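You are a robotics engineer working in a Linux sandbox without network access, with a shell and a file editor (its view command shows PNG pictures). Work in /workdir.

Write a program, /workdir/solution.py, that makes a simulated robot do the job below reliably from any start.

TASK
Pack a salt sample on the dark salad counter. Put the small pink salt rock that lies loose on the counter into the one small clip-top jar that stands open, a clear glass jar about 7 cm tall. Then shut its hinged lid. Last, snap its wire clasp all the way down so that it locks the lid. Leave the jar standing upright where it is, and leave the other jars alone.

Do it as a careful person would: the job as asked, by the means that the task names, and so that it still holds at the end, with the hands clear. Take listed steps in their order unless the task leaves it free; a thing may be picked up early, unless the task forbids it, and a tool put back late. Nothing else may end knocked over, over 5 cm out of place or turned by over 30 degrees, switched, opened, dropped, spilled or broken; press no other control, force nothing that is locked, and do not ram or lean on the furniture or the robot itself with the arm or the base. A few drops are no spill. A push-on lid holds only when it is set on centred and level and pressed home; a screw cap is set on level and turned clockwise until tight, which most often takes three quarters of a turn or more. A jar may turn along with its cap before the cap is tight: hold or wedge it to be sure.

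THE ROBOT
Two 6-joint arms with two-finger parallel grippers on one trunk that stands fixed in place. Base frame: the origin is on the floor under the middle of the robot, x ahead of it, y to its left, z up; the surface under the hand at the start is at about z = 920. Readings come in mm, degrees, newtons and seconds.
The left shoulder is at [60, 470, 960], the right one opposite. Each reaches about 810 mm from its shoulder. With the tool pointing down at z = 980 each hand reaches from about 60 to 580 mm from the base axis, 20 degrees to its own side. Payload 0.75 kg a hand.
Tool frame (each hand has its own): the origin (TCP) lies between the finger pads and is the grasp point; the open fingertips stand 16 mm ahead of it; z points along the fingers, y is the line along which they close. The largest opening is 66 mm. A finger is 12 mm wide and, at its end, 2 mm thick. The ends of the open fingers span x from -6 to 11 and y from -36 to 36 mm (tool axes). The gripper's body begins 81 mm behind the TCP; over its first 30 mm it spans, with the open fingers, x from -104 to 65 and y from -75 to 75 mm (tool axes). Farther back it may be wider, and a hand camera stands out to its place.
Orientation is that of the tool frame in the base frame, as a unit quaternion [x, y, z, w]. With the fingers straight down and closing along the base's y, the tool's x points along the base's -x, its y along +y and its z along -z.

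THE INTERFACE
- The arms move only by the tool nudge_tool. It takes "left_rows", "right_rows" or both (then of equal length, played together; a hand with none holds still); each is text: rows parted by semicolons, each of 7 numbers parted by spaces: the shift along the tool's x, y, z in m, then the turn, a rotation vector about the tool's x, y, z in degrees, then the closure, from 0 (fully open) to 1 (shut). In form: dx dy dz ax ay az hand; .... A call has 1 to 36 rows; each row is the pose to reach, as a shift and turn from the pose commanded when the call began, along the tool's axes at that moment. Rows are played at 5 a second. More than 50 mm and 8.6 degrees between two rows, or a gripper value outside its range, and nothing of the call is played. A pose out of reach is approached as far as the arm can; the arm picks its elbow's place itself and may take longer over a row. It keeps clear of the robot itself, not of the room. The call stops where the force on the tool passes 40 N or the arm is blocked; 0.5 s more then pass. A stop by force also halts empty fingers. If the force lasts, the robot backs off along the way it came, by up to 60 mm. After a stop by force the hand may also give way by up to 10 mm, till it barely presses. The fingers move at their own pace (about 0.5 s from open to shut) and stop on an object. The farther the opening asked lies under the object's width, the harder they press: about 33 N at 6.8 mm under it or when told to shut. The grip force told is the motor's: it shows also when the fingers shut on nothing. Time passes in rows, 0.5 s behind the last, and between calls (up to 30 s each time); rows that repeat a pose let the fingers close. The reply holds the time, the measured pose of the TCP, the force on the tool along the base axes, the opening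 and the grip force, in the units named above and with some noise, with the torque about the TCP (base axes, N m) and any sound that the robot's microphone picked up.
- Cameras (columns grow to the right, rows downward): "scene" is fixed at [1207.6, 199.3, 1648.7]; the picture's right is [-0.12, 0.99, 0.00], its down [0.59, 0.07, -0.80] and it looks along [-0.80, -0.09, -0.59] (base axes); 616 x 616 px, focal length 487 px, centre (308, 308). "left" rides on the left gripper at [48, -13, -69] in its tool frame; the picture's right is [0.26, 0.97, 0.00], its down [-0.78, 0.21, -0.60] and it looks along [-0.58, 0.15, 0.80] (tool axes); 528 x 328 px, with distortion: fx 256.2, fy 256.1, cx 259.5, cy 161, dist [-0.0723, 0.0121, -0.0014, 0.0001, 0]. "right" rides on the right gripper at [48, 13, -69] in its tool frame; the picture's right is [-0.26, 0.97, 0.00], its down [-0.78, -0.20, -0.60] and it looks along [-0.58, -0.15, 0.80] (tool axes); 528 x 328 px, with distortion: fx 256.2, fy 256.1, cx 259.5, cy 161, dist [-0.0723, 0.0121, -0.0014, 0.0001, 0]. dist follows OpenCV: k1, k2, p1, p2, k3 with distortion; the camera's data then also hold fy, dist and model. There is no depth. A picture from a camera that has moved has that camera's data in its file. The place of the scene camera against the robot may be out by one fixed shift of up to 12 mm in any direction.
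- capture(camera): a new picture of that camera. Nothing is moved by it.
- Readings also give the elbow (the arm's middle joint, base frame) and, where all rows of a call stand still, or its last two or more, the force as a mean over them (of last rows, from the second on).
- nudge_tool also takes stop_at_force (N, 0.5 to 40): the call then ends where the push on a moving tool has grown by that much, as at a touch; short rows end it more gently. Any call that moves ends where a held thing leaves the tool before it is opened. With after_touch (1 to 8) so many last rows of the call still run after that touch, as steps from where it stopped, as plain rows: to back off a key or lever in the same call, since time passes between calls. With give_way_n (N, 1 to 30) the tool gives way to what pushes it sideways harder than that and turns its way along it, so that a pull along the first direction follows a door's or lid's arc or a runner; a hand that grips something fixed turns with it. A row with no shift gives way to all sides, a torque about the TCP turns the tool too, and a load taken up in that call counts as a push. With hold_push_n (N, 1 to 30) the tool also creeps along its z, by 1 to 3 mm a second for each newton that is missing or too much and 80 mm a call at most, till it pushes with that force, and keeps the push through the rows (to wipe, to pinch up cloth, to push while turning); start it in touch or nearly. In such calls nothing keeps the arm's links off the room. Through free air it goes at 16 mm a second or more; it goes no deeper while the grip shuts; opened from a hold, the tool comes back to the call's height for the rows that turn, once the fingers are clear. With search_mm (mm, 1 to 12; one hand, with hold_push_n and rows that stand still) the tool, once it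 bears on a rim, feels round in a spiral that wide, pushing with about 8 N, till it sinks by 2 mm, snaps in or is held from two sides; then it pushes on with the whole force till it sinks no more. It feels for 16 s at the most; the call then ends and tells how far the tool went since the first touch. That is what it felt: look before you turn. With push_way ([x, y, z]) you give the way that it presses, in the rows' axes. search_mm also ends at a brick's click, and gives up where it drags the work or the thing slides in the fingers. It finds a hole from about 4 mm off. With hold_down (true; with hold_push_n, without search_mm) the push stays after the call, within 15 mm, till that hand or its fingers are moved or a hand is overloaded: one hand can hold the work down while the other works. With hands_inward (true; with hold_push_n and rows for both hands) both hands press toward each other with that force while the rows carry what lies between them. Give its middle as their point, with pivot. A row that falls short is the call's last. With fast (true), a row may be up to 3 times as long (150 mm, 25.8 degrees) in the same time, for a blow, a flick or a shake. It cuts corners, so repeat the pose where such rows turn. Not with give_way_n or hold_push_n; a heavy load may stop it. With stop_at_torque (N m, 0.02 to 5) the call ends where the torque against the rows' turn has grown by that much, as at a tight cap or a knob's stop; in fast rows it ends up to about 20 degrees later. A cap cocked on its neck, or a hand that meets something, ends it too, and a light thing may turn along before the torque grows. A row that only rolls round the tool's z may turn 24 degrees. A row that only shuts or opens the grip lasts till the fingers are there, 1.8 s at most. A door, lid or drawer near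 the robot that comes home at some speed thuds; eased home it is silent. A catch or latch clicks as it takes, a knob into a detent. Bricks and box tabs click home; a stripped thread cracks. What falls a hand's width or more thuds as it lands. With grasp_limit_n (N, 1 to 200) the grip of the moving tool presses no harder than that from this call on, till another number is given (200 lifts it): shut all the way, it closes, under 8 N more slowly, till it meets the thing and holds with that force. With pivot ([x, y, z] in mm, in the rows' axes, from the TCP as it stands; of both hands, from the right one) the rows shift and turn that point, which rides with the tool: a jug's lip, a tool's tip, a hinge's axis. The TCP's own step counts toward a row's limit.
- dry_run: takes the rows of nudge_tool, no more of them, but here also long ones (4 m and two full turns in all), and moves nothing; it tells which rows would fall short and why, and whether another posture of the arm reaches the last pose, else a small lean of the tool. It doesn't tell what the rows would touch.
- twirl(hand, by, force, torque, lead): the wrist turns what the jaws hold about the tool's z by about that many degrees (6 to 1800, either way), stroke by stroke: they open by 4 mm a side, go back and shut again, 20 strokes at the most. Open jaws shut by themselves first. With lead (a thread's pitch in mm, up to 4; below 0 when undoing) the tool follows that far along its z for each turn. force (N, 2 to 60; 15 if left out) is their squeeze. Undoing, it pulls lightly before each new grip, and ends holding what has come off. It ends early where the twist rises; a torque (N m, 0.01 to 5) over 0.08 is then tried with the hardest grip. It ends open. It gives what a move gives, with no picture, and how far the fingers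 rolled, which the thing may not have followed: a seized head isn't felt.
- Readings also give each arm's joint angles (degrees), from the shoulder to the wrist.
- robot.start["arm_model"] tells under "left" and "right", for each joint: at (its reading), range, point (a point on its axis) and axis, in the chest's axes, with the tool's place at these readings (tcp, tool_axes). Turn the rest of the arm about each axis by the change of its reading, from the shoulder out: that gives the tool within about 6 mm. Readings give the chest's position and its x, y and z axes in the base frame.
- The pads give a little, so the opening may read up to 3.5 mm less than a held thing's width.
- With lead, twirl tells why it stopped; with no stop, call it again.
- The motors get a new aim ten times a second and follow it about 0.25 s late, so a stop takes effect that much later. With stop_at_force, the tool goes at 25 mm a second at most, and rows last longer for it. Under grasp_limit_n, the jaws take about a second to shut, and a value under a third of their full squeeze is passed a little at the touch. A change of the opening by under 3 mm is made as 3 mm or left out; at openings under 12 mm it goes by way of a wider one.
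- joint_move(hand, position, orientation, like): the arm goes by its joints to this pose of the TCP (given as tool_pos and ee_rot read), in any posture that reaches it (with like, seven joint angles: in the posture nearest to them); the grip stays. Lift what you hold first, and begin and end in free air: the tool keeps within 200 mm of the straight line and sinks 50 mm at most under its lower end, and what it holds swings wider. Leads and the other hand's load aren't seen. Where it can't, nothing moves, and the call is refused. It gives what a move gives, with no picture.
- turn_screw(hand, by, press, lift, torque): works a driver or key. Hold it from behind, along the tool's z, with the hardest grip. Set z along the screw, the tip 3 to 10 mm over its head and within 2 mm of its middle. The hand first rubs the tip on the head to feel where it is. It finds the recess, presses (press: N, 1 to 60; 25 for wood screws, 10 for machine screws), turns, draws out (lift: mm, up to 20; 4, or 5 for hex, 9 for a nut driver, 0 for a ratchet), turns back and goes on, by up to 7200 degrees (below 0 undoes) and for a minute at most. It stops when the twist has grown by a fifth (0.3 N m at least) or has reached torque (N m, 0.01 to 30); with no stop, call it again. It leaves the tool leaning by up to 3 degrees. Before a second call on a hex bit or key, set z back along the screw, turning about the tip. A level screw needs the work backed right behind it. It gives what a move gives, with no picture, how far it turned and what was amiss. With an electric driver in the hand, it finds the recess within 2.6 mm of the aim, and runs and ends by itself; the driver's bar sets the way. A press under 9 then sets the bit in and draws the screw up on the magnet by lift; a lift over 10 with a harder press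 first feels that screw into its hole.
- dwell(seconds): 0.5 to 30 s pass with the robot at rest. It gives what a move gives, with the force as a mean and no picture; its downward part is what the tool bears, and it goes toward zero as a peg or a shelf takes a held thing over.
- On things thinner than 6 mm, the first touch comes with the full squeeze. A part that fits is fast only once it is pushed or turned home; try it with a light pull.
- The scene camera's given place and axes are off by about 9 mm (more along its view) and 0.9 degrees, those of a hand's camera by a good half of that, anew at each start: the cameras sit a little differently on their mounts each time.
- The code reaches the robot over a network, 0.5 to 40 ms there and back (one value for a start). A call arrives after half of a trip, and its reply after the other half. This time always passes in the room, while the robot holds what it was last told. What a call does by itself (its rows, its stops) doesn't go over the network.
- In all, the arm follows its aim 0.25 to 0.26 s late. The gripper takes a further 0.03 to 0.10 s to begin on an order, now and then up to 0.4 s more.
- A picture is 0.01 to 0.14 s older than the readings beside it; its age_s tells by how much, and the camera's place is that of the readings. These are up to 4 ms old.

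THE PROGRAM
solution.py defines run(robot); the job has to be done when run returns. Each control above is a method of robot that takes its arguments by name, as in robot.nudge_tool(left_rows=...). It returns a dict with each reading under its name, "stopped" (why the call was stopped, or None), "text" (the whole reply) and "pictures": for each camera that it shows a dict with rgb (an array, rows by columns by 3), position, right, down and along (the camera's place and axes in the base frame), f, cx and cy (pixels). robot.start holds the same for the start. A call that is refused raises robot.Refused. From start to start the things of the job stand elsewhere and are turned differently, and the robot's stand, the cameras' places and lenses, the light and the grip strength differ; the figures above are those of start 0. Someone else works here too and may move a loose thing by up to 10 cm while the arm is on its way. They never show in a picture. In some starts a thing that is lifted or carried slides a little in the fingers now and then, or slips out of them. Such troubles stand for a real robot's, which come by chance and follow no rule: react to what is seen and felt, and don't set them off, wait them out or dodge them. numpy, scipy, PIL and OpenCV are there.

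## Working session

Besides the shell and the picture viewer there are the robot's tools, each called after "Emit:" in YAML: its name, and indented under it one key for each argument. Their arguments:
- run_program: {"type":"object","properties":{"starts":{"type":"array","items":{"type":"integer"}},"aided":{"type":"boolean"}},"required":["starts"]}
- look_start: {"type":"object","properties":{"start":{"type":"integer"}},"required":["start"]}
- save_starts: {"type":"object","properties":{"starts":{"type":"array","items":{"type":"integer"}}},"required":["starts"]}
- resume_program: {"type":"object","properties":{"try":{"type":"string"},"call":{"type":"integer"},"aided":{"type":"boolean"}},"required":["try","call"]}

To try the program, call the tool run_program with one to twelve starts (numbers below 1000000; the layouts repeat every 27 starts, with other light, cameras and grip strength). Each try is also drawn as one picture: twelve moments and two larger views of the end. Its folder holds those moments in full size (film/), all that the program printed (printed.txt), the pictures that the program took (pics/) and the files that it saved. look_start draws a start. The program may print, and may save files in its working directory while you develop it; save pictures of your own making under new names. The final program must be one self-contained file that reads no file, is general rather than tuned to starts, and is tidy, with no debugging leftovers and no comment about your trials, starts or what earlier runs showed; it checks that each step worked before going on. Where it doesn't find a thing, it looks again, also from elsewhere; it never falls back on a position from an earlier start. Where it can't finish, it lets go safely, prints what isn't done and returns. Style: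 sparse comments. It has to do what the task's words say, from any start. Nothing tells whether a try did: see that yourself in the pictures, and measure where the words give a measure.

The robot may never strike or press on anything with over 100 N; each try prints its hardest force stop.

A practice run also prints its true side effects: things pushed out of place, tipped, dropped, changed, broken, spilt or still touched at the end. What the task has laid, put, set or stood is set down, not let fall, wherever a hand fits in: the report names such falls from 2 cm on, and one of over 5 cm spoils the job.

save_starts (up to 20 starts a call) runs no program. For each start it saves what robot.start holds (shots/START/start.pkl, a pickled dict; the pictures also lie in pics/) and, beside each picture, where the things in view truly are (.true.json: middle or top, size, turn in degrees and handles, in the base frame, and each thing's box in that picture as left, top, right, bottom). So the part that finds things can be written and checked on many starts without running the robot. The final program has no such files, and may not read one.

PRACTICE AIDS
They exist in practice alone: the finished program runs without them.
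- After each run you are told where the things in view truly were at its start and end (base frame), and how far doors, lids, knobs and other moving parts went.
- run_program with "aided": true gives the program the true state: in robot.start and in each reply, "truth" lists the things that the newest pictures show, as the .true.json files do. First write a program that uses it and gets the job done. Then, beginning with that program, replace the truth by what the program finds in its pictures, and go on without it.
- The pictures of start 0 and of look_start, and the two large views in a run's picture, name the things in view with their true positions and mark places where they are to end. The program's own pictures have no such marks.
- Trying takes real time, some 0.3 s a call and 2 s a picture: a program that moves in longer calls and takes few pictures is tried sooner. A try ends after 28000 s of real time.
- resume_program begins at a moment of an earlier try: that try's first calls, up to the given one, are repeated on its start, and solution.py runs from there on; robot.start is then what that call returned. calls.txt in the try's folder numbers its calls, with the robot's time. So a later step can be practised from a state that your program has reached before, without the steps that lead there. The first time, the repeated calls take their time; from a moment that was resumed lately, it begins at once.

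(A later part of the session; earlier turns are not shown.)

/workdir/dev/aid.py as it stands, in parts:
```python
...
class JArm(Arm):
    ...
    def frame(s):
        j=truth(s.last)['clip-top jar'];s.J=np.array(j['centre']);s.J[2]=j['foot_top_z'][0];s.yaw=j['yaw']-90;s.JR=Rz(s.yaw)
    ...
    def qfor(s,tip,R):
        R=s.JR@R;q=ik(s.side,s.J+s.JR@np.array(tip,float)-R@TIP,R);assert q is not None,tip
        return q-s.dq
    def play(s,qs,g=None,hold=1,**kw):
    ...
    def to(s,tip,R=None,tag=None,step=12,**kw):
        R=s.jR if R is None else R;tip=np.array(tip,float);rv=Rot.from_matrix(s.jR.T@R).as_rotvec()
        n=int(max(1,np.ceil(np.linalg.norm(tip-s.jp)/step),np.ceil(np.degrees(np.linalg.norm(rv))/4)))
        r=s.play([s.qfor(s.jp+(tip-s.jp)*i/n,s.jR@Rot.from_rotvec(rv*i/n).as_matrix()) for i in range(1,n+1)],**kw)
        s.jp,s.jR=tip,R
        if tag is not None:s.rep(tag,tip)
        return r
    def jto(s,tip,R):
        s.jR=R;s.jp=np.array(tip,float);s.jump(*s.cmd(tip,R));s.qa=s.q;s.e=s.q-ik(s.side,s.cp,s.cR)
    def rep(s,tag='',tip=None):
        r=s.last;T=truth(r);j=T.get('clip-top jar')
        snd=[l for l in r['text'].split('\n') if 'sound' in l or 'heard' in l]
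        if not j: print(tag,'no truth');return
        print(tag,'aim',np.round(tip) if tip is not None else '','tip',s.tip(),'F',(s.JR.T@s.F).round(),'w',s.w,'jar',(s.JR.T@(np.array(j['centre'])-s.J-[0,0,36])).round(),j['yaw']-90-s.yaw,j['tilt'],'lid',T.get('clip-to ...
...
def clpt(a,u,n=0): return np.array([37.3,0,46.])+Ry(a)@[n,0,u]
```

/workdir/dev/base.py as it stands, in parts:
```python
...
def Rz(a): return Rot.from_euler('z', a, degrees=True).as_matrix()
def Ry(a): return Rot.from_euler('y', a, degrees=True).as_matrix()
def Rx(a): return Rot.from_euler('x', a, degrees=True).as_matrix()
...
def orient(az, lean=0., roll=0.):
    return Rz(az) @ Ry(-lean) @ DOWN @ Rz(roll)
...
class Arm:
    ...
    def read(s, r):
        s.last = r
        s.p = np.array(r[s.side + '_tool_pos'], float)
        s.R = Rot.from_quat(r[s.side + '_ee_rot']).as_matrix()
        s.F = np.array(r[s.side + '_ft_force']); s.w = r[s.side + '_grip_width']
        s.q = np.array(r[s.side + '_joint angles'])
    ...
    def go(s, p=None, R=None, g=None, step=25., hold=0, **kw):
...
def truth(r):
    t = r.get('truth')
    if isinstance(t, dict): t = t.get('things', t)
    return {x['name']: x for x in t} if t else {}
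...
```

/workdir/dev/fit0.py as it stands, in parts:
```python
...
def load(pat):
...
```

```bash
cd /workdir && cat dev/fit0.py dev/fitfinger.py dev/fit2.py dev/mock.py dev/mont.py; sed -n '/^def run/,$p' solution.py
```

```text
exec(open('/workdir/dev/base.py').read())
import glob, json
from scipy.optimize import least_squares
from scipy.ndimage import map_coordinates
G0=dict(nr=31.5,nz=62,br=27,bz=3,gr=28.5,gz=73,gx=0,cy=8.5,c0=0,c1=24,c1x=0,c2=33,c2x=5,c2y=4.5,hy=7,hx=-36,hz=74,ky=3.5,kx=39,kz=78)
def circ(r,z,n=48,x=0):
    a=np.arange(n)*2*np.pi/n
    return np.c_[x+r*np.cos(a),r*np.sin(a),np.full(n,z)],np.c_[-np.sin(a),np.cos(a),np.zeros(n)]
def seg(a,b,n):
    a,b=np.array(a,float),np.array(b,float);t=(np.arange(n)[:,None]+.5)/n
    return a+(b-a)*t,np.tile((b-a)/np.linalg.norm(b-a),(n,1))
def cat(*ps): return np.vstack([p[0] for p in ps]),np.vstack([p[1] for p in ps])
def model(g):
    parts=[]
    parts.append(circ(g['nr'],g['nz']));parts.append(circ(g['br'],g['bz'],36))
    H=np.array([-36,0,74.]);R=Ry(-125)
    P,T=circ(g['gr'],g['gz'],48,g['gx']);parts.append(((P-H)@R.T+H,T@R.T))
    C=np.array([37.3,0,46.]);R=Ry(100)
    P,T=cat(*[seg([g['c0'],s*g['cy'],2],[g['c1x'],s*g['cy'],g['c1']],8) for s in(-1,1)],*[seg([g['c1x'],s*g['cy'],g['c1']],[g['c2x'],s*g['c2y'],g['c2']],3) for s in(-1,1)],seg([g['c2x'],-g['c2y'],g['c2']],[g['c2x'],g['c2y'],g['c2']],3))
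    parts.append((P@R.T+C,T@R.T))
    parts.append(cat(seg([g['hx'],-g['hy'],g['hz']],[g['hx'],g['hy'],g['hz']],5),*[seg([g['hx'],s*g['hy'],g['hz']],[-g['nr']+.8,s*g['hy'],g['nz']],3) for s in(-1,1)]))
    P,T=cat(*parts);K=np.concatenate([np.full(len(p[0]),i) for i,p in enumerate(parts)])
    return P,T,K
def campose(pic): return np.array(pic['position'],float),Rot.from_matrix(np.c_[pic['right'],pic['down'],pic['along']]).as_matrix()
def proj(pic,X):
    x=X[...,0]/X[...,2];y=X[...,1]/X[...,2]
    if 'dist' in pic:
        k1,k2,p1,p2,k3=pic['dist'];r=x*x+y*y;f=1+r*(k1+r*(k2+r*k3))
        x,y=x*f+2*p1*x*y+p2*(r+2*x*x),y*f+p1*(r+2*y*y)+2*p2*x*y
    return np.stack([pic['cx']+pic['f']*x,pic['cy']+pic.get('fy',pic['f'])*y],-1)
def hess(rgb,s):
    g=np.log(rgb[...,1].astype(np.float32)+40);g=cv2.GaussianBlur(g,(0,0),s)
    return np.dstack([-cv2.Sobel(g,-1,a,b,ksize=3)/4*s*s for a,b in((2,0),(1,1),(0,2))])
def samp(H,uv,n):
    sh=uv.shape[:-1];m=uv.reshape(-1,uv.shape[-2],2).astype(np.float32)
    h=cv2.remap(H,m,None,cv2.INTER_LINEAR).reshape(*sh,3)
    return h[...,0]*n[...,0]**2+2*h[...,1]*n[...,0]*n[...,1]+h[...,2]*n[...,1]**2
def pn(pic,X,T):
    u=proj(pic,X);t=proj(pic,X+T*.5)-u;t/=np.linalg.norm(t,axis=-1,keepdims=True)+1e-9
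    return u,t[...,::-1]*[1,-1]
def load(pat):
    V=[]
    for f in sorted(glob.glob(pat)):
        L=pickle.load(open(f,'rb'));T=truth(L[0][2]);j=T['clip-top jar']
        J=np.array(j['centre']);J[2]=j['foot_top_z'][0]
        for tag,cam,r in L:
            if tag=='state':st=r
            if tag=='look':V.append(dict(run=f.split('/')[-2],side=cam,pic=r['pictures'][cam],st=st,J=J,yaw=j['yaw']-90))
    return V
def coarse(v,g):
    P,T,K=model(g);pic=v['pic'];c,R=campose(pic);H=hess(pic['rgb'],2.5);best=(-1e9,)
    Jc=(v['J']+[0,0,70]-c)@R
    d=np.stack(np.meshgrid(np.arange(-40,41,2),np.arange(-40,41,2)),-1).reshape(-1,1,2)
    for dy in range(-9,10,3):
      for sc in(.94,.97,1,1.03,1.06):
        M=R.T@Rz(v['yaw']+dy);t=Jc*sc-M@[0,0,70]
        u,n=pn(pic,P@M.T+t,T@M.T)
        s=np.clip(samp(H,u+d,n),-.03,.1).sum(1);i=s.argmax()
        if s[i]>best[0]:best=(s[i],M,t,d[i,0],u)
    _,M,t,dd,u=best
    r=least_squares(lambda x:(proj(pic,P@Rot.from_rotvec(x[:3]).as_matrix().T+x[3:])-u-dd).ravel(),np.r_[Rot.from_matrix(M).as_rotvec(),t])
    v['x']=r.x
def match(v,g,w):
    P,T,K=model(g);pic=v['pic'];M=Rot.from_rotvec(v['x'][:3]).as_matrix()
    u,n=pn(pic,P@M.T+v['x'][3:],T@M.T);o=np.arange(-w,w+.01,.25)
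    if 'H' not in v:v['H']=[hess(pic['rgb'],s) for s in(1.2,2.2)]
    uv=u+o[:,None,None]*n
    s=np.where((K==1)|(K==2),samp(v['H'][1],uv,n),samp(v['H'][0],uv,n))
    i=s.argmax(0);m=s.max(0);ok=(i>0)&(i<len(o)-1)&(m>np.where(K==2,.08,.025))
    v['m']=(u+o[i][:,None]*n,n,ok)
def resid(v,x,P):
    u,n,ok=v['m'];return (((proj(v['pic'],P@Rot.from_rotvec(x[:3]).as_matrix().T+x[3:])-u)*n).sum(1)*ok)
def refine(v,g,w):
    match(v,g,w);P=model(g)[0]
    v['x']=least_squares(lambda x:resid(v,x,P),v['x'],loss='cauchy',f_scale=max(.5,w/4),x_scale=[.01]*3+[1]*3).x
def draw(v,g,sc=2):
    P,T,K=model(g);im=cv2.resize(v['pic']['rgb'],None,fx=sc,fy=sc,interpolation=cv2.INTER_CUBIC)
    u=proj(v['pic'],P@Rot.from_rotvec(v['x'][:3]).as_matrix().T+v['x'][3:])
    for p,ok in zip(u,v['m'][2]):cv2.circle(im,tuple(np.round((p+.5)*sc-.5).astype(int)),1,(0,255,0) if ok else (255,255,0),-1)
    c=((u.min(0)+u.max(0))/2*sc).astype(int)
    return cv2.getRectSubPix(im,(520,440),tuple(map(float,c)))
if __name__=='__main__':
    V=load('/workdir/runs/004_*/log.pkl');g=dict(G0)
    for v in V:
        coarse(v,g)
        for w in(6,4,3):refine(v,g,w)
    keys=[k for k in g if k not in('ky','kx','kz','hx','hz')]
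    for it in range(8):
        A=np.zeros((len(keys),)*2);b=np.zeros(len(keys));tot=[]
        P=model(g)[0];Ps=[model({**g,k:g[k]+.1})[0] for k in keys]
        for v in V:
            refine(v,g,3 if it<4 else 2)
            r=resid(v,v['x'],P);w=1/np.sqrt(1+(r/.6)**2)
            Jg=np.array([(resid(v,v['x'],p)-r)/.1 for p in Ps]).T*w[:,None]
            Jx=np.array([(resid(v,v['x']+e*1e-4,P)-r)/1e-4 for e in np.eye(6)]).T*w[:,None]
            Jg-=Jx@np.linalg.lstsq(Jx,Jg,rcond=None)[0];A+=Jg.T@Jg;b+=Jg.T@(r*w);tot.append(np.median(abs(r[v['m'][2]])))
        d=-np.linalg.solve(A+np.eye(len(keys)),b)*1.3
        for k,x in zip(keys,d):g[k]=round(float(g[k]+x),2)
        print(it,np.mean(tot),g if it%7==0 else '')
    for v in V:del v['H']
    pickle.dump((V,g),open('/tmp/V.pkl','wb'))
    ims=[draw(v,g) for v in V[::10]][:12]
    cv2.imwrite('/tmp/m.png',np.vstack([np.hstack(ims[i:i+4]) for i in(0,4,8)])[...,::-1])
__name__='x';exec(open('/workdir/dev/fit0.py').read())
V,g=pickle.load(open('/tmp/V.pkl','rb'))
MOUNT={'left':(np.array([47.5,-12.95,-69.7]),Rot.from_rotvec([-31.2,-23.95,72.4],degrees=True).as_matrix()),'right':(np.array([46.3,12.55,-70.55]),Rot.from_rotvec([-25.7,-33.35,100.8],degrees=True).as_matrix())}
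pic=V[0]['pic'];Kc=np.array([[256.2,0,259.5],[0,256.1,161],[0,0,1]])
def ray(u):
    x=cv2.undistortPoints(np.array([[u]],float)/2-.25,Kc,pic['dist'])[0,0];return MOUNT['left'][1]@np.r_[x,1]
ann={'E1':([(325,215),(85,655)],[(681,302),(748,655)]),'E4':([(270,248),(35,655)],[(728,348),(798,655)]),'E5':([(270,248),(0,400)],[(728,348),(960,585)]),'E2':([(325,162),(0,275)],[(706,259),(970,462)]),'E3':([(320,160),(0,183)],[(710,259),(1056,450)])}
obs=[((325,160),-33.05),((706,259),33.05),((526,210),0),((1483-1056,843-656),-16.55)]
def f(c): return np.concatenate([np.cross(ray(u)/np.linalg.norm(ray(u)),np.array([5,y,16.])-c) for u,y in obs])
r=least_squares(f,MOUNT['left'][0]);c=r.x;c0=c.copy();print(c,r.fun)
Fl=np.array([1,-1,1]);segs=[]
for k,(a,b) in ann.items():
    n=np.cross(ray(a[0])*Fl,ray(a[1])*Fl);e=[c+ray(u)*((c*Fl-c)@n)/(ray(u)@n) for u in b];segs.append(e)
segs.append([segs[0][0].copy(),segs[3][0].copy()]);segs=np.array(segs)
print(segs.reshape(-1,6))
def tens(ims):
    t=0
    for im in ims:
        a=cv2.GaussianBlur(np.sqrt(im.astype(np.float32)+5),(0,0),.8);gx,gy=cv2.Sobel(a,-1,1,0),cv2.Sobel(a,-1,0,1)
        T=np.dstack([(gx*gx).sum(2),(gx*gy).sum(2),(gy*gy).sum(2)]);t=t+T/np.sqrt(T[...,:1]+T[...,2:]+1)
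    return t/len(ims)
S=[]
for key in sorted({(v['run'],v['side']) for v in V}):
    S.append(dict(name=key,side=key[1],obs=[(66.1,tens([v['pic']['rgb'] for v in V if (v['run'],v['side'])==key]))],x=np.zeros(6)))
ps=[r['pictures'][c]['rgb'] for t,c,r in pickle.load(open('/workdir/runs/003_start0/log.pkl','rb')) if c=='left']
S[0]['obs'].append((33.1,tens(ps[6:7])))
for s in range(27):
    st=pickle.load(open(f'/workdir/shots/{s}/start.pkl','rb'))
    for side in MOUNT:S.append(dict(name=(s,side),side=side,obs=[(66.1,tens([st['pictures'][side]['rgb']]))],x=np.zeros(6)))
def pts(segs,w):
    P,T=cat(*[seg(a,b,20 if i<5 else 6) for i,(a,b) in enumerate(segs)]);P=P+[0,(w-66.1)/2,0]
    return np.r_[P,P*Fl],np.r_[T,T*Fl]
def tocam(s,x,P):
    c,R=MOUNT[s['side']];return (P-c-x[3:])@(Rot.from_rotvec(x[:3],degrees=True).as_matrix()@R)
def match(s,segs,win):
    s['m']=[]
    for w,H in s['obs']:
        P,T=pts(segs,w);X=tocam(s,s['x'],P);u,n=pn(pic,X,tocam(s,s['x'],P+T)-X);o=np.arange(-win,win+.01,.25)
        r=samp(H,u+o[:,None,None]*n,n);i=r.argmax(0);s['m'].append((u+o[i][:,None]*n,n,(i>0)&(i<len(o)-1)&(r.max(0)>2)&(abs(u-[264,164])<[258,158]).all(1)))
def res(s,x,segs):
    return np.concatenate([((proj(pic,tocam(s,x,pts(segs,w)[0]))-u)*n).sum(1)*ok for (w,H),(u,n,ok) in zip(s['obs'],s['m'])])
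SG=np.array([1]*3+[6]*3)
def step(s,segs,sc):
    r=res(s,s['x'],segs);w=1/np.sqrt(1+(r/sc)**2)/sc/2
    J=np.array([(res(s,s['x']+e*1e-3,segs)-r)/1e-3 for e in np.eye(6)]).T*w[:,None]
    A=J.T@J+np.diag(1/SG**2);b=J.T@(r*w)+s['x']/SG**2;s['x']=s['x']-np.linalg.solve(A,b);return r,w,J,A,b
for s in S:
    P,T=pts(segs,66.1);H=cv2.GaussianBlur(s['obs'][0][1],(0,0),2.5);cc,R=MOUNT[s['side']]
    D=np.stack(np.meshgrid(*[np.arange(-15,15.1,1.5)]*3),-1).reshape(-1,3)
    u,n=pn(pic,(P-cc-D[:,None])@R,T@R);s['x'][3:]=D[np.sqrt(np.maximum(0,samp(H,u,n))).sum(1).argmax()]
    for win in(8,4,3):
        match(s,segs,win)
        for _ in range(3):step(s,segs,win/4)
for it in range(16):
    n=segs.size;AA=np.eye(n)*30;bb=np.zeros(n);e=[]
    for s in S:
        match(s,segs,2.5);step(s,segs,.5);step(s,segs,.5);r,w,J,A,b=step(s,segs,.5);r=res(s,s['x'],segs)
        Jg=np.array([(res(s,s['x'],segs+d.reshape(segs.shape)*1e-3)-r)/1e-3 for d in np.eye(n)]).T*w[:,None]
        B=Jg.T@J;AA+=Jg.T@Jg-B@np.linalg.solve(A,B.T);bb+=Jg.T@(r*w);e.append(np.median(abs(r[r!=0])));s['e']=e[-1]
    segs=segs-np.linalg.solve(AA,bb).reshape(segs.shape)
np.set_printoptions(precision=2)
print(np.mean(e),segs.reshape(-1,6))
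for s in S[:21]:print(s['name'],s['x'],'%.2f'%s['e'])
for side in MOUNT:
    X=np.array([s['x'] for s in S[15:] if s['side']==side]);print(side,X.mean(0),X.std(0),abs(X).max(0))
pickle.dump((segs,{s['name']:s['x'] for s in S},MOUNT),open('/workdir/dev/finger.pkl','wb'))
__name__='x';exec(open('/workdir/dev/fit0.py').read())
V,g=pickle.load(open('/tmp/V.pkl','rb'));segs,MX,MOUNT=pickle.load(open('/workdir/dev/finger.pkl','rb'))
keys=sorted({(v['run'],v['side']) for v in V})
def mount(v):
    x=MX[(v['run'],v['side'])];c,R=MOUNT[v['side']];return c+x[3:]+[3.2,0,-1.2],Rot.from_rotvec(x[:3],degrees=True).as_matrix()@R
def jac(side,q):
    p,R=fk(side,q);J=[]
    for i in(0,1,3,4,5,6):
        d=np.array(q,float);d[i]+=.01;p2,R2=fk(side,d);J.append(np.r_[p2-p,Rot.from_matrix(R2@R.T).as_rotvec(degrees=True)]/.01)
    return np.array(J).T
C=np.array([-25,0,75.])
for v in V:
    s=v['side'];v['q']=np.array(v['st'][s+'_joint angles']);v['Jq']=jac(s,v['q'])
    c,R=campose(v['pic']);v['Rt']=R@MOUNT[s][1].T;v['pt']=c-v['Rt']@MOUNT[s][0]
    v['M']=Rot.from_rotvec(v['x'][:3]).as_matrix();v['t']=v['x'][3:]+v['M']@C;v['mt']=mount(v)
def res(v,dq,sc,ex=np.zeros(3)):
    e=v['Jq']@dq;R=Rot.from_rotvec(e[3:],degrees=True).as_matrix()@v['Rt'];p=v['pt']+e[:3]+ex;c,Rm=v['mt']
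    return np.r_[p+R@(c+Rm@v['t']*sc)-v['J']-Rz(v['yaw'])@C,Rot.from_matrix(R@Rm@v['M']@Rz(v['yaw']).T).as_rotvec(degrees=True)*2]
for n in(6,9):
  def f(x):
    return np.concatenate([res(v,x[1+n*keys.index((v['run'],v['side'])):][:6],x[0],x[1+n*keys.index((v['run'],v['side'])):][6:9]*5 if n==9 else 0) for v in V]+[x[1:]/3])
  r=least_squares(f,np.r_[1,np.zeros(n*len(keys))],loss='soft_l1',max_nfev=12)
  E=r.fun[:6*len(V)].reshape(-1,6);print('scale %.3f'%r.x[0],np.median(abs(E),0)*1.5)
  for i,k in enumerate(keys):print(k,r.x[1+n*i:][:6],r.x[1+n*i:][6:n]*5,np.median(abs(E[[ (v['run'],v['side'])==k for v in V]]),0)*1.5)
import sys,pickle,json,os,io,contextlib,numpy as np
from scipy.spatial.transform import Rotation as Rot
ns={};exec(open('/workdir/solution.py').read(),ns);B={};exec(open('/workdir/dev/base.py').read(),B)
class M:
    class Refused(Exception):pass
    def __init__(s,n):
        s.start=pickle.load(open(f'/workdir/shots/{n}/start.pkl','rb'));s.start['truth']=json.load(open(f'/workdir/shots/{n}/pics/000_scene.true.json'))['things'];s.r=dict(s.start)
    def set(s,h,p,R):
        q=B['ik'](h,p,R);s.r=dict(s.r);s.r[h+'_tool_pos']=list(p);s.r[h+'_ee_rot']=Rot.from_matrix(R).as_quat()
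        if q is not None:s.r[h+'_joint angles']=q
    def joint_move(s,hand,position,orientation,like=None):s.set(hand,position,Rot.from_quat(orientation).as_matrix());return s.r
    def nudge_tool(s,**k):
        for h in('left','right'):
            if h+'_rows' in k:
                v=np.array(k[h+'_rows'].split(';')[-1].split(),float);R=Rot.from_quat(s.r[h+'_ee_rot']).as_matrix()
                s.set(h,s.r[h+'_tool_pos']+R@v[:3]*1000,R@Rot.from_rotvec(v[3:6],degrees=True).as_matrix())
        return s.r
    def dwell(s,**k):return s.r
    def capture(s,camera):return s.r
os.chdir('/tmp')
with contextlib.redirect_stdout(io.StringIO()):ns['run'](M(int(sys.argv[1])))
print('mock ok')
import sys,glob
from PIL import Image, ImageDraw
def mont(files,out,cols=3,scale=1.0):
    ims=[Image.open(f).convert('RGB') for f in files]
    w=int(max(i.width for i in ims)*scale);h=int(max(i.height for i in ims)*scale)
    W=Image.new('RGB',(w*cols,h*((len(ims)+cols-1)//cols)))
    for k,i in enumerate(ims):
        i=i.resize((int(i.width*scale),int(i.height*scale)),Image.LANCZOS)
        ImageDraw.Draw(i).text((3,3),files[k].split('/')[-1],fill=(255,255,0))
        W.paste(i,(w*(k%cols),h*(k//cols)))
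    W.save(out)
if __name__=='__main__':
    mont(sys.argv[3:],'/tmp/m.png',int(sys.argv[1]),float(sys.argv[2]))
def run(robot):
    a=JArm(robot,'right',480)
    a.jto([90,0,110],orient(180,50))
    def pose(ang,lean0=55):
        d=100-ang;return np.array([37.3,0,46.])+Ry(-d)@[11,0,-10],Ry(-d)@orient(180,lean0)
    p,R=pose(100)
    a.to(p-R[:,2]*25,R);a.to(p,hold=2);a.to(p,g=1,hold=4)
    for ang in range(90,29,-10):
        a.to(*pose(ang))
    a.go(g=.5,hold=2);a.rep('open');a.frame()
    a.to([55,0,115],orient(180,10))
    tilt=20;R=orient(180,tilt,90 if a.q[6]<0 else -90)
    if ik(a.side,a.p,a.JR@R) is None or abs(ik(a.side,a.p,a.JR@R)[6]-a.q[6])>120:R=R@Rz(180)
    w=58;c=np.array([-np.cos(np.radians(tilt)),0,np.sin(np.radians(tilt))])
    def mid(x,z,w):return np.array([x,0,z])-c*w/2
    a.to(mid(10,115,w),R,g=1-w/66.1)
    for z in (95,90,86,82,70,55,40):
        a.to(mid(10,z,w),tag='z%d'%z)
    snap(robot,'right')
    for f in (4,8,12,16,20,26,40):
        r=a.go(g=1,grasp_limit_n=f,hold=3);a.rep('f%d %.1f'%(f,r['right_gripper_force']))
        if truth(r)['clip-top jar clasp']['now']<1.5:break
    snap(robot,'right')
    a.go(g=1-(a.w+6)/66.1,hold=2);a.rep('open')
    a.to(mid(10,115,w),tag='away');snap(robot,'right')
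```

```bash
cd /workdir && cat shots/2/pics/000_scene.true.json | head -c 5000; echo; ls runs/016_start2 runs/016_start2/*/; cat runs/016_start2/printed.txt
```

```text
{"time_s": 0.0, "things": [{"name": "small pink salt rock", "centre": [577.0, -9.0, 939.0], "size": [27.0, 27.0, 29.0], "yaw": 179.0, "tilt": 0, "foot_top_z": [924.0, 953.0], "box": [335, 535, 359, 566]}, {"name": "clip-top jar", "centre": [480.0, -112.0, 960.0], "size": [72.0, 68.0, 72.0], "yaw": -64.0, "tilt": 0, "foot_top_z": [924.0, 996.0], "box": [169, 475, 243, 563]}, {"name": "clip-top jar lid", "centre": [535.0, -86.0, 1025.0], "handles": [[551.0, -78.0, 1050.0]], "moves": "turns", "axis": [-0.44, 0.9, 0.0], "pivot": [513.0, -97.0, 998.0], "now": 125.0, "shut_open": [0.0, 125.0], "box": [226, 492, 280, 554]}, {"name": "clip-top jar clasp", "centre": [429.0, -137.0, 962.0], "handles": [[421.0, -141.0, 960.0]], "moves": "turns", "axis": [0.44, -0.9, 0.0], "pivot": [447.0, -129.0, 970.0], "now": 100.0, "shut_open": [0.0, 100.0], "box": [144, 478, 179, 505]}]}
runs/016_start2:
calls.txt
film
film.png
log.pkl
pics
printed.txt
solution.py

runs/016_start2/film/:
00_21s.png
01_27s.png
02_33s.png
03_33s.png
04_39s.png
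05_47s.png
06_53s.png
07_61s.png
08_66s.png
09_66s.png
10_71s.png
11_71s.png

runs/016_start2/pics/:
047_right.json
047_right.png
056_right.json
056_right.png
060_right.json
060_right.png
open aim  tip [49.4 -0.1 56.4] F [7. 2. 0.] w 33.1 jar [2. 0. 0.] 0.0 0 lid -0.0 clasp 36.0 
z95 aim [37.  0. 85.] tip [38.  -0.3 85.4] F [-7. -4.  6.] w 58.2 jar [0. 0. 0.] 0.0 0 lid -0.0 clasp 36.0 
z90 aim [37.  0. 80.] tip [37.3 -0.9 81.1] F [-4. -1.  6.] w 58.2 jar [0. 0. 0.] 0.0 0 lid -0.0 clasp 36.0 
z86 aim [37.  0. 76.] tip [37.9 -0.4 75.7] F [-4. -2.  6.] w 58.2 jar [0. 0. 0.] 0.0 0 lid -0.0 clasp 36.0 
z82 aim [37.  0. 72.] tip [37.1 -0.5 73. ] F [-8. -3. 11.] w 58.0 jar [-1.  0.  0.] 0.0 0 lid -0.0 clasp 36.0 
z70 aim [37.  0. 60.] tip [36.3 -0.2 72.6] F [-5. -4. 18.] w 58.0 jar [-1. -0.  0.] 0.0 0 lid -0.0 clasp 36.0 
z55 aim [37.  0. 45.] tip [32.2 -0.4 71.5] F [-2. -3. 28.] w 58.2 jar [-4. -0.  0.] 0.0 0 lid -0.0 clasp 36.0 
z40 aim [37.  0. 30.] tip [28.8 -0.7 70.1] F [-2. -3. 37.] w 58.7 jar [-8. -1.  0.] 0.0 0 lid -0.0 clasp 36.0 
f4 4.9 aim  tip [27.1 -1.2 70.7] F [-6. -3. 34.] w 56.8 jar [-9. -1.  0.] 0.0 0 lid -0.0 clasp 36.0 
f8 5.6 aim  tip [26.6 -1.1 70.9] F [-2. -1. 31.] w 55.7 jar [-9. -1.  0.] 0.0 0 lid -0.0 clasp 36.0 
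f12 9.3 aim  tip [25.1 -0.8 71.6] F [-1. -1. 29.] w 51.1 jar [-9. -1.  0.] 1.0 0 lid -0.0 clasp 32.0 
f16 10.1 aim  tip [23.4 -0.2 73. ] F [-8. -3. 32.] w 45.1 jar [-8. -1.  0.] 1.0 1 lid -0.0 clasp 17.3 
f20 17.6 aim  tip [22.6  0.  74.5] F [-8. -4. 33.] w 38.4 jar [-7. -1.  1.] 1.0 2 lid -0.0 clasp 4.8 
f26 26.3 aim  tip [22.5  0.3 75.2] F [-6. -1. 32.] w 35.9 jar [-7. -0.  1.] 1.0 3 lid -0.0 clasp -0.0  heard: click
open aim  tip [23.4 -0.5 72.9] F [-13.  -3.  32.] w 44.6 jar [-8. -1.  0.] 1.0 0 lid -0.0 clasp 0.0 
away aim [ 37.   0. 105.] tip [ 38.2   1.  117.1] F [ 9.  4. -7.] w 41.9 jar [-8. -1.  0.] 0.0 0 lid -0.0 clasp 0.0 
```

Emit:
save_starts:
  starts: [27,28,30,31,32,33,34,35,36,37,38,39,40,41,42,43,44,45,46,47]

```text
shots/27: start.pkl, pics/000_scene.true.json, pics/000_right.true.json, pics/000_left.true.json
shots/28: start.pkl, pics/000_scene.true.json, pics/000_right.true.json, pics/000_left.true.json
shots/30: start.pkl, pics/000_scene.true.json, pics/000_right.true.json, pics/000_left.true.json
shots/31: start.pkl, pics/000_scene.true.json, pics/000_right.true.json, pics/000_left.true.json
shots/32: start.pkl, pics/000_scene.true.json, pics/000_right.true.json, pics/000_left.true.json
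shots/33: start.pkl, pics/000_scene.true.json, pics/000_right.true.json, pics/000_left.true.json
shots/34: start.pkl, pics/000_scene.true.json, pics/000_right.true.json, pics/000_left.true.json
shots/35: start.pkl, pics/000_scene.true.json, pics/000_right.true.json, pics/000_left.true.json
shots/36: start.pkl, pics/000_scene.true.json, pics/000_right.true.json, pics/000_left.true.json
shots/37: start.pkl, pics/000_scene.true.json, pics/000_right.true.json, pics/000_left.true.json
shots/38: start.pkl, pics/000_scene.true.json, pics/000_right.true.json, pics/000_left.true.json
shots/39: start.pkl, pics/000_scene.true.json, pics/000_right.true.json, pics/000_left.true.json
shots/40: start.pkl, pics/000_scene.true.json, pics/000_right.true.json, pics/000_left.true.json
shots/41: start.pkl, pics/000_scene.true.json, pics/000_right.true.json, pics/000_left.true.json
shots/42: start.pkl, pics/000_scene.true.json, pics/000_right.true.json, pics/000_left.true.json
shots/43: start.pkl, pics/000_scene.true.json, pics/000_right.true.json, pics/000_left.true.json
shots/44: start.pkl, pics/000_scene.true.json, pics/000_right.true.json, pics/000_left.true.json
shots/45: start.pkl, pics/000_scene.true.json, pics/000_right.true.json, pics/000_left.true.json
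shots/46: start.pkl, pics/000_scene.true.json, pics/000_right.true.json, pics/000_left.true.json
shots/47: start.pkl, pics/000_scene.true.json, pics/000_right.true.json, pics/000_left.true.json
```

```bash
cd /workdir && cat > dev/survey.py <<'E'
import json,glob,pickle,numpy as np
def get(s):
    T={t['name']:t for t in json.load(open(f'shots/{s}/pics/000_scene.true.json'))['things']}
    j=T['clip-top jar'];r=T['small pink salt rock'];return np.array(j['centre'][:2]+j['foot_top_z'][:1]),j['yaw']-90,np.array(r['centre']),r
S=sorted(int(p.split('/')[1]) for p in glob.glob('shots/*'))
for s in sorted(S,key=lambda s:(s%27,s)):
    J,y,R,r=get(s);o=''
    for n,sy in(('L',470),('R',-470)):
        d=J[:2]-[60,sy];e=R[:2]-[60,sy]
        o+=' %s jar %4.0f dir %4.0f rock %4.0f'%(n,np.hypot(*d),(y-np.degrees(np.arctan2(d[1],d[0]))+180)%360-180,np.hypot(*e))
    print(s,J.astype(int),int(y),R[:2].astype(int),int(r['yaw']),o, r['size'] if r['size']!=[27,27,29] else '')
E
python dev/survey.py
```

```text
0 [510 490 920] -2 [496 296] 100  L jar  450 dir   -5 rock  469 R jar 1060 dir  -67 rock  881 
27 [510 490 922] -2 [496 296] 100  L jar  450 dir   -5 rock  469 R jar 1060 dir  -67 rock  881 
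1 [469 -21 920] -88 [392 222] 143  L jar  639 dir  -38 rock  414 R jar  607 dir -136 rock  768 
28 [469 -21 923] -88 [392 222] 143  L jar  639 dir  -38 rock  414 R jar  607 dir -136 rock  768 
2 [ 480 -112  924] -154 [577  -9] 179  L jar  718 dir -100 rock  705 R jar  552 dir  166 rock  693 
3 [ 512 -418  921] -221 [ 628 -366] -108  L jar  996 dir -158 rock 1011 R jar  455 dir  132 rock  577 
30 [ 512 -418  918] -221 [ 628 -366] -108  L jar  996 dir -158 rock 1011 R jar  455 dir  132 rock  577 
4 [ 455 -110  922] -146 [438 276] 22  L jar  702 dir  -90 rock  425 R jar  534 dir  172 rock  836 
31 [ 455 -110  917] -146 [438 276] 22  L jar  702 dir  -90 rock  425 R jar  534 dir  172 rock  836 
5 [512 -20 916] -95 [585 369] 172  L jar  667 dir  -48 rock  535 R jar  638 dir -140 rock  990 
32 [512 -20 916] -95 [585 369] 172  L jar  667 dir  -48 rock  535 R jar  638 dir -140 rock  990 
6 [ 398 -164  915] -162 [545 -85] 129  L jar  718 dir -100 rock  737 R jar  456 dir  156 rock  619 
33 [ 398 -164  911] -162 [545 -85] 129  L jar  718 dir -100 rock  737 R jar  456 dir  156 rock  619 
7 [403 -12 923] 63 [361 252] -161  L jar  592 dir  118 rock  372 R jar  572 dir   10 rock  782 
34 [403 -12 912] 63 [361 252] -161  L jar  592 dir  118 rock  372 R jar  572 dir   10 rock  782 
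8 [515  18 926] -252 [493 199] 71  L jar  641 dir  153 rock  511 R jar  667 dir   61 rock  797 
35 [468  71 916] -252 [446 251] 71  L jar  571 dir  152 rock  444 R jar  678 dir   55 rock  818 
9 [466 -44 914] -184 [542 141] 171  L jar  655 dir -132 rock  584 R jar  588 dir  130 rock  778 
36 [466 -44 912] -184 [542 141] 171  L jar  655 dir -132 rock  584 R jar  588 dir  130 rock  778 
10 [427 -78 922] 80 [486 116] 115  L jar  660 dir  136 rock  554 R jar  537 dir   33 rock  724 
37 [427 -78 922] 80 [486 116] 115  L jar  660 dir  136 rock  554 R jar  537 dir   33 rock  724 
11 [ 405 -100  922] -6 [484  48] 178  L jar  666 dir   53 rock  598 R jar  506 dir  -53 rock  669 
38 [460 -55 910] -6 [539  92] 178  L jar  660 dir   47 rock  610 R jar  576 dir  -52 rock  738 
12 [ 530 -222  929] -43 [657  47] 108  L jar  837 dir   13 rock  732 R jar  531 dir  -71 rock  790 
39 [ 574 -167  915] -43 [702 102] 108  L jar  819 dir    8 rock  740 R jar  597 dir  -74 rock  860 
13 [557  70 916] -223 [675 295] 179  L jar  638 dir  176 rock  639 R jar  734 dir   90 rock  982 
40 [557  70 918] -223 [675 295] 179  L jar  638 dir  176 rock  639 R jar  734 dir   90 rock  982 
14 [450 -72 923] -45 [532 181] -98  L jar  668 dir    9 rock  553 R jar  557 dir  -91 rock  804 
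41 [350 -21 912] -45 [433 232] -98  L jar  570 dir   14 rock  442 R jar  535 dir -102 rock  795 
15 [369 -30 916] -76 [472 187] -47  L jar  588 dir  -18 rock  500 R jar  538 dir -131 rock  775 
42 [369 -30 918] -76 [472 187] -47  L jar  588 dir  -18 rock  500 R jar  538 dir -131 rock  775 
16 [408  91 926] -96 [383 254] 5  L jar  515 dir  -49 rock  389 R jar  660 dir -154 rock  793 
43 [408  91 922] -96 [383 254] 5  L jar  515 dir  -49 rock  389 R jar  660 dir -154 rock  793 
17 [424 197 916] -135 [614 416] -155  L jar  455 dir  -98 rock  557 R jar  760 dir  164 rock 1045 
44 [424 197 918] -135 [614 416] -155  L jar  455 dir  -98 rock  557 R jar  760 dir  164 rock 1045 
18 [367 207 915] 16 [287 303] -147  L jar  404 dir   57 rock  282 R jar  743 dir  -50 rock  806 
45 [367 207 914] 16 [287 303] -147  L jar  404 dir   57 rock  282 R jar  743 dir  -50 rock  806 
19 [412 -86 920] -177 [502  39] -64  L jar  658 dir -119 rock  617 R jar  521 dir  136 rock  674 
46 [411 -86 920] -177 [502  39] -64  L jar  658 dir -119 rock  617 R jar  520 dir  135 rock  674 
20 [463 -66 927] -237 [572 -43] 138  L jar  671 dir  176 rock  725 R jar  571 dir   78 rock  667 
47 [514 -17 927] -237 [623   6] 138  L jar  666 dir  170 rock  730 R jar  641 dir   78 rock  737 
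21 [525  72 923] -251 [607 247] -68  L jar  612 dir  150 rock  591 R jar  714 dir   60 rock  902 
22 [509 -85 921] -210 [579 213] 47  L jar  714 dir -159 rock  579 R jar  591 dir  109 rock  858 
23 [429 -59 923] 43 [479  76] -125  L jar  645 dir   98 rock  575 R jar  552 dir   -5 rock  688 
24 [494 177 924] -153 [518 -35] 84  L jar  524 dir -119 rock  682 R jar  779 dir  151 rock  632 
25 [452 -86 929] -90 [590 137] 15  L jar  680 dir  -35 rock  626 R jar  549 dir -134 rock  806 
26 [414 159 916] -39 [463 405] -142  L jar  471 dir    2 rock  408 R jar  722 dir -100 rock  963 
```

```bash
cd /workdir && cat > /tmp/reach.py <<'E'
exec(open('/workdir/dev/base.py').read())
import json,glob
def get(s):
    T={t['name']:t for t in json.load(open(f'shots/{s}/pics/000_scene.true.json'))['things']}
    j=T['clip-top jar'];r=T['small pink salt rock'];return np.array(j['centre'][:2]+j['foot_top_z'][:1]),j['yaw']-90,np.array(r['centre'])
def ok(J,y,tip,R,sy,lim=592):
    w=J+Rz(y)@(tip-R[:,2]*216)-[60,sy,960];return np.linalg.norm(w)<lim
for s in list(range(27))+[35,38,39,41,47]:
    J,y,_=get(s);o=''
    for n,sy in(('L',470),('R',-470)):
        d=J[:2]-[60,sy];o+=' | %s %3.0f %4.0f'%(n,np.hypot(*d),(y-np.degrees(np.arctan2(d[1],d[0]))+180)%360-180)
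        for b in(0,15,30):
            best=0
            for sg in(-1,1):
                L=[l for l in range(-15,61,5) if ok(J,y,np.array([50,0,45.]),orient(180,l)@Rx(sg*b),sy)]
                best=max(best,len(L)*5-5)
            o+=' %2d'%best
        B=[b for b in sorted(range(-65,66,5),key=abs) if ok(J,y,np.array([30,0,75.]),orient(180,18)@Rx(b),sy)]
        o+=' sq %3s'%(B[0] if B else '-')
    print('%2d'%s,o)
E
python /tmp/reach.py
```

```text
 0  | L 450   -5 25 30 30 sq  15 | R 1060  -67  0  0  0 sq   -
 1  | L 639  -38  0  0  0 sq   - | R 607 -136 50 65 75 sq   5
 2  | L 718 -100  0  0  0 sq  45 | R 552  166 70 75 75 sq   0
 3  | L 996 -158  0  0  0 sq   - | R 455  132 75 75 75 sq   0
 4  | L 702  -90  0  0  0 sq  45 | R 534  172 75 75 75 sq   0
 5  | L 667  -48  0  0  0 sq   - | R 638 -140 40 55 70 sq  10
 6  | L 718 -100  0  0  0 sq  45 | R 456  156 75 75 75 sq   0
 7  | L 592  118 45 75 75 sq  -5 | R 572   10  0  0  0 sq   -
 8  | L 641  153 45 50 60 sq -10 | R 667   61  0  0  0 sq -55
 9  | L 655 -132 30 45 65 sq  20 | R 588  130 55 75 75 sq   0
10  | L 660  136 30 45 60 sq -20 | R 537   33  5 10 20 sq -40
11  | L 666   53  0  0  0 sq -65 | R 506  -53 15 35 60 sq  15
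12  | L 837   13  0  0  0 sq   - | R 531  -71 10 45 75 sq  10
13  | L 638  176 50 50 50 sq   0 | R 734   90  0  0  0 sq -55
14  | L 668    9  0  0  0 sq   - | R 557  -91  0 75 75 sq  10
15  | L 588  -18  0  0  0 sq   - | R 538 -131 75 75 75 sq   0
16  | L 515  -49 10 25 45 sq  20 | R 660 -154 40 45 55 sq  25
17  | L 455  -98 75 75 75 sq   0 | R 760  164 15 20 20 sq   -
18  | L 404   57 75 75 75 sq   0 | R 743  -50  0  0  0 sq   -
19  | L 658 -119  0 40 70 sq  25 | R 521  136 75 75 75 sq   0
20  | L 671  176 40 40 40 sq   - | R 571   78  0 30 75 sq -20
21  | L 612  150 50 60 70 sq   0 | R 714   60  0  0  0 sq   -
22  | L 714 -159 25 30 35 sq   - | R 591  109 30 75 75 sq -10
23  | L 645   98  0  0 75 sq -25 | R 552   -5  0  0  0 sq   -
24  | L 524 -119 75 75 75 sq   0 | R 779  151  0 10 15 sq   -
25  | L 680  -35  0  0  0 sq   - | R 549 -134 70 75 75 sq   0
26  | L 471    2 20 20 25 sq -45 | R 722 -100  0  0  0 sq  45
35  | L 571  152 65 75 75 sq   0 | R 678   55  0  0  0 sq -65
38  | L 660   47  0  0  0 sq   - | R 576  -52  0 10 25 sq  35
39  | L 819    8  0  0  0 sq   - | R 597  -74  0 10 50 sq  25
41  | L 570   14  0  0  0 sq   - | R 535 -102 75 75 75 sq   0
47  | L 666  170 40 40 45 sq   - | R 641   78  0  0 20 sq -35
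```

```bash
cd /workdir && sed -n 28,36p runs/016_start2/calls.txt | cut -c1-120; cat > /tmp/run.py <<'E'
def run(robot):
    a=JArm(robot,'right',480)
    R=orient(180,8,90)
    a.jto([20,0,120],R);a.to([0,0,100],g=1)
    for x in(-33,-28,-20,0,15,22,26,29,32,35,38,41):
        a.to([x,0,93],hold=1);a.to([x,0,70],step=3,hold=1);a.rep('x%d'%x);a.to([x,0,95]);a.frame()
    for x in(80,77,74,71):
        a.to([x,0,93]);a.to([x,0,55]);a.to([x,0,34],step=3);a.rep('c%d'%x);a.to([x,0,55]);a.frame()
E
cat dev/base.py dev/aid.py /tmp/run.py > solution.py; python dev/mock.py 2
```

```text
28 42.0 s nudge_tool
29 47.4 s nudge_tool
30 48.5 s nudge_tool
31 49.4 s nudge_tool
32 50.3 s nudge_tool
33 51.3 s nudge_tool
34 52.2 s nudge_tool
35 53.3 s nudge_tool
36 54.5 s nudge_toolTraceback (most recent call last):
  File "/workdir/dev/mock.py", line 21, in <module>
    with contextlib.redirect_stdout(io.StringIO()):ns['run'](M(int(sys.argv[1])))
                                                   ~~~~~~~~~^^^^^^^^^^^^^^^^^^^^^
  File "<string>", line 137, in run
  File "<string>", line 119, in to
  File "<string>", line 101, in qfor
AssertionError: [-11.    0.   97.7]
```

```bash
cd /workdir && sed -i 's/R=orient(180,8,90)/R=orient(180,18,90)/' /tmp/run.py; cat dev/base.py dev/aid.py /tmp/run.py > solution.py; python dev/mock.py 2
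```

```text
mock ok
```

Emit:
resume_program:
  try: "013_start2"
  call: 15
  aided: true

```text
start 2: the program ran to its end; ended at 107 s after 54 calls; force stops 0; side effects: none; picture: runs/018_start2/film.png
truly, at the start (base frame, mm): small pink salt rock middle [577.0, -9.0, 939.0], turned 179.0 degrees; clip-top jar middle [480.0, -112.0, 960.0], turned -64.0 degrees; clip-top jar lid middle [535.0, -86.0, 1025.0], turned to 125.0 degrees (shut 0.0, open 125.0); clip-top jar clasp middle [429.0, -137.0, 962.0], turned to 100.0 degrees (shut 0.0, open 100.0)
truly, at the end (base frame, mm): small pink salt rock middle [577.0, -9.0, 939.0], turned 179.0 degrees; clip-top jar middle [473.0, -115.0, 960.0], turned -65.0 degrees; clip-top jar lid middle [473.0, -115.0, 1003.0], turned to -0.0 degrees (shut 0.0, open 125.0); clip-top jar clasp middle [422.0, -139.0, 962.0], turned to 100.0 degrees (shut 0.0, open 100.0)
truly, parts that move: clip-top jar lid turns from 0 (shut) to 125 (open) degrees: 125 at the start, -0 to 125 on the way, -0 at the end; clip-top jar clasp turns from 0 (shut) to 100 (open) degrees: 100 at the start, 100 to 100 on the way, 100 at the end
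x-33 aim  tip [-33.6   0.8  83.3] F [-14.  -4.   8.] w 0.0 jar [0. 0. 0.] 0.0 0 lid -0.0 clasp 100.0 
x-28 aim  tip [-28.9  -1.   83.3] F [-20.  -6.  11.] w 0.0 jar [0. 0. 0.] 0.0 0 lid -0.0 clasp 100.0 
x-20 aim  tip [-19.9  -1.3  83.3] F [-19.  -6.  11.] w 0.0 jar [0. 0. 0.] 0.0 0 lid -0.0 clasp 100.0 
x0 aim  tip [-0.6 -1.  83.6] F [-13.  -5.  13.] w 0.0 jar [0. 0. 0.] 0.0 0 lid -0.0 clasp 100.0 
x15 aim  tip [14.5 -0.3 83.6] F [-9. -3. 16.] w 0.0 jar [-0. -1.  0.] 0.0 0 lid -0.0 clasp 100.0 
x22 aim  tip [22.1 -0.3 83.5] F [-6. -1. 16.] w 0.0 jar [0. 0. 0.] 0.0 0 lid -0.0 clasp 100.0 
x26 aim  tip [25.3 -1.3 83.8] F [-4. -2. 15.] w 0.0 jar [-1. -0.  0.] 0.0 0 lid -0.0 clasp 100.0 
x29 aim  tip [28.9 -0.6 83.3] F [-7. -2. 19.] w 0.0 jar [-1. -0.  0.] 0.0 0 lid -0.0 clasp 100.0 
x32 aim  tip [33.  -0.9 74.6] F [0. 0. 4.] w 0.0 jar [0. 0. 0.] 0.0 0 lid -0.0 clasp 100.0 
x35 aim  tip [36.2  0.2 72.6] F [-3. -0.  6.] w 0.0 jar [0. 0. 0.] 0.0 0 lid -0.0 clasp 100.0 
x38 aim  tip [37.7  0.1 72.2] F [-0.  1.  4.] w 0.0 jar [0. 0. 0.] 0.0 0 lid -0.0 clasp 100.0 
x41 aim  tip [41.3  0.2 72.3] F [2. 1. 2.] w 0.0 jar [0. 0. 0.] 0.0 0 lid -0.0 clasp 100.0 
c80 aim  tip [80.  -1.1 36.3] F [-2.  1.  7.] w 0.0 jar [0. 0. 0.] 0.0 0 lid -0.0 clasp 100.0 
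c77 aim  tip [77.5 -0.5 34.2] F [-1. -2.  5.] w 0.0 jar [0. 0. 0.] 0.0 0 lid -0.0 clasp 100.0 
c74 aim  tip [74.   1.2 34.9] F [-2. -0.  6.] w 0.0 jar [0. 0. 0.] 0.0 0 lid -0.0 clasp 100.0 
c71 aim  tip [70.8 -0.1 35.7] F [-1. -0.  8.] w 0.0 jar [0. 1. 1.] -1.0 3 lid -0.0 clasp 100.0
```

```bash
cd /workdir; cat > /tmp/run.py <<'E'
def run(robot):
    a=JArm(robot,'right',480)
    a.jto([90,0,110],orient(180,50))
    def stroke(lean,beta,by,back=False):
        a.frame();c0=truth(a.last)['clip-top jar clasp']['now'];R0=orient(180,lean)@Rx(beta)
        def pose(d):
            R=Ry(-d)@R0;return clpt(c0-d,20,3)+R[:,2]*(8+10*abs(np.sin(np.radians(beta)))),R
        p,R=pose(0)
        a.to(p-R[:,2]*20,R,g=.3);a.to(p,hold=1);a.to(p,g=1,hold=3);a.rep('b%d grip'%beta)
        a.play([a.qfor(*pose(d)) for d in np.arange(5,by+1,5)]);a.jp,a.jR=pose(by);a.rep('  by %d'%by,a.jp)
        if back:a.play([a.qfor(*pose(d)) for d in np.arange(by-5,-1,-5)]);a.jp,a.jR=pose(0)
        a.go(g=.3,hold=2);a.rep('  open');a.to(a.jp-a.jR[:,2]*20)
    stroke(50,30,50,True);stroke(50,45,50,True)
    for i in range(3):stroke(10,10,25)
    a.frame();a.to([55,0,115],orient(180,10))
    tilt=11;R=orient(180,tilt)@Rx(30)@Rz(90)
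    w=64;c=np.array([-np.cos(np.radians(tilt)),0,np.sin(np.radians(tilt))])
    def mid(x,z):return np.array([x,0,z])-c*w/2
    a.to(mid(-2,115),R,g=1-w/66.1)
    for z in (90,80,60,45):
        a.to(mid(-2+max(0,70-z)*.25,z),tag='z%d'%z)
    for f in (12,16,20,24,28,40):
        r=a.go(g=1,grasp_limit_n=f,hold=3);a.rep('f%d %.1f'%(f,r['right_gripper_force']))
        if truth(r)['clip-top jar clasp']['now']<1.5:break
    a.go(g=1-(a.w+6)/66.1,hold=2);a.rep('open')
    a.to(mid(0,115),tag='away')
E
cat dev/base.py dev/aid.py /tmp/run.py > solution.py; python dev/mock.py 2
```

```text
Traceback (most recent call last):
  File "/workdir/dev/mock.py", line 21, in <module>
    with contextlib.redirect_stdout(io.StringIO()):ns['run'](M(int(sys.argv[1])))
                                                   ~~~~~~~~~^^^^^^^^^^^^^^^^^^^^^
  File "<string>", line 145, in run
  File "<string>", line 143, in stroke
  File "<string>", line 119, in to
  File "<string>", line 101, in qfor
AssertionError: [57.3 -0.  48.5]
```

Emit:
resume_program:
  try: "013_start2"
  call: 15
  aided: true

```text
start 2: the program crashed; ended at 37 s after 9 calls; force stops 0; side effects: none; picture: runs/019_start2/film.png
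truly, at the start (base frame, mm): small pink salt rock middle [577.0, -9.0, 939.0], turned 179.0 degrees; clip-top jar middle [480.0, -112.0, 960.0], turned -64.0 degrees; clip-top jar lid middle [535.0, -86.0, 1025.0], turned to 125.0 degrees (shut 0.0, open 125.0); clip-top jar clasp middle [429.0, -137.0, 962.0], turned to 100.0 degrees (shut 0.0, open 100.0)
truly, at the end (base frame, mm): small pink salt rock middle [577.0, -9.0, 939.0], turned 179.0 degrees; clip-top jar middle [472.0, -138.0, 960.0], turned -83.0 degrees; clip-top jar lid middle [472.0, -138.0, 1003.0], turned to -0.0 degrees (shut 0.0, open 125.0); clip-top jar clasp middle [415.0, -145.0, 962.0], turned to 100.0 degrees (shut 0.0, open 100.0)
truly, parts that move: clip-top jar lid turns from 0 (shut) to 125 (open) degrees: 125 at the start, -0 to 125 on the way, -0 at the end; clip-top jar clasp turns from 0 (shut) to 100 (open) degrees: 100 at the start, 52.7 to 100 on the way, 100 at the end
b30 grip aim  tip [46.5  5.5 34.3] F [11.  8.  2.] w 19.8 jar [ 7. 21.  0.] -23.0 1 lid -0.0 clasp 97.5 
  by 50 aim [55.  6. 45.] tip [54.2  4.7 47. ] F [22. 10. -4.] w 19.8 jar [ 6. 17.  7.] -14.0 15 lid -0.0 clasp 52.7 
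  open aim  tip [48.3  5.6 32.8] F [-12.  -9.  -2.] w 46.7 jar [ 7. 19.  0.] -19.0 0 lid -0.0 clasp 100.0 
Traceback (most recent call last):
  File "solution.py", line 144, in run
    stroke(50,30,50,True);stroke(50,45,50,True)
                          ~~~~~~^^^^^^^^^^^^^^^
  File "solution.py", line 140, in stroke
    a.to(p-R[:,2]*20,R,g=.3);a.to(p,hold=1);a.to(p,g=1,hold=3);a.rep('b%d grip'%beta)
    ~~~~^^^^^^^^^^^^^^^^^^^^
  File "solution.py", line 119, in to
    r=s.play([s.qfor(s.jp+(tip-s.jp)*i/n,s.jR@Rot.from_rotvec(rv*i/n).as_matrix()) for i in range(1,n+1)],**kw)
  File "solution.py", line 113, in play
    r=s.path(poses[i:i+36],**kw)
  File "solution.py", line 37, in path
    r = s.robot.nudge_tool(**{s.side + '_rows': '; '.join(rows)}, **kw)
Refused: row 1 steps farther than a row can; nothing moved
```

```bash
cd /workdir && python - <<'E'
s=open('/tmp/run.py').read()
s=s.replace("R0=orient(180,lean)@Rx(beta)","R0=Ry(c0)@Rz(beta)@Ry(-c0)@orient(180,lean)")
s=s.replace("stroke(50,30,50,True);stroke(50,45,50,True)","stroke(30,20,30,True);stroke(30,35,30,True);stroke(30,45,30,True)").replace("stroke(10,10,25)","stroke(20,SG*25,25)").replace("def run(robot):","SG=-1\ndef run(robot):")
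open('/tmp/run.py','w').write(s)
E
cat dev/base.py dev/aid.py /tmp/run.py > solution.py; python dev/mock.py 2
```

```text
mock ok
```

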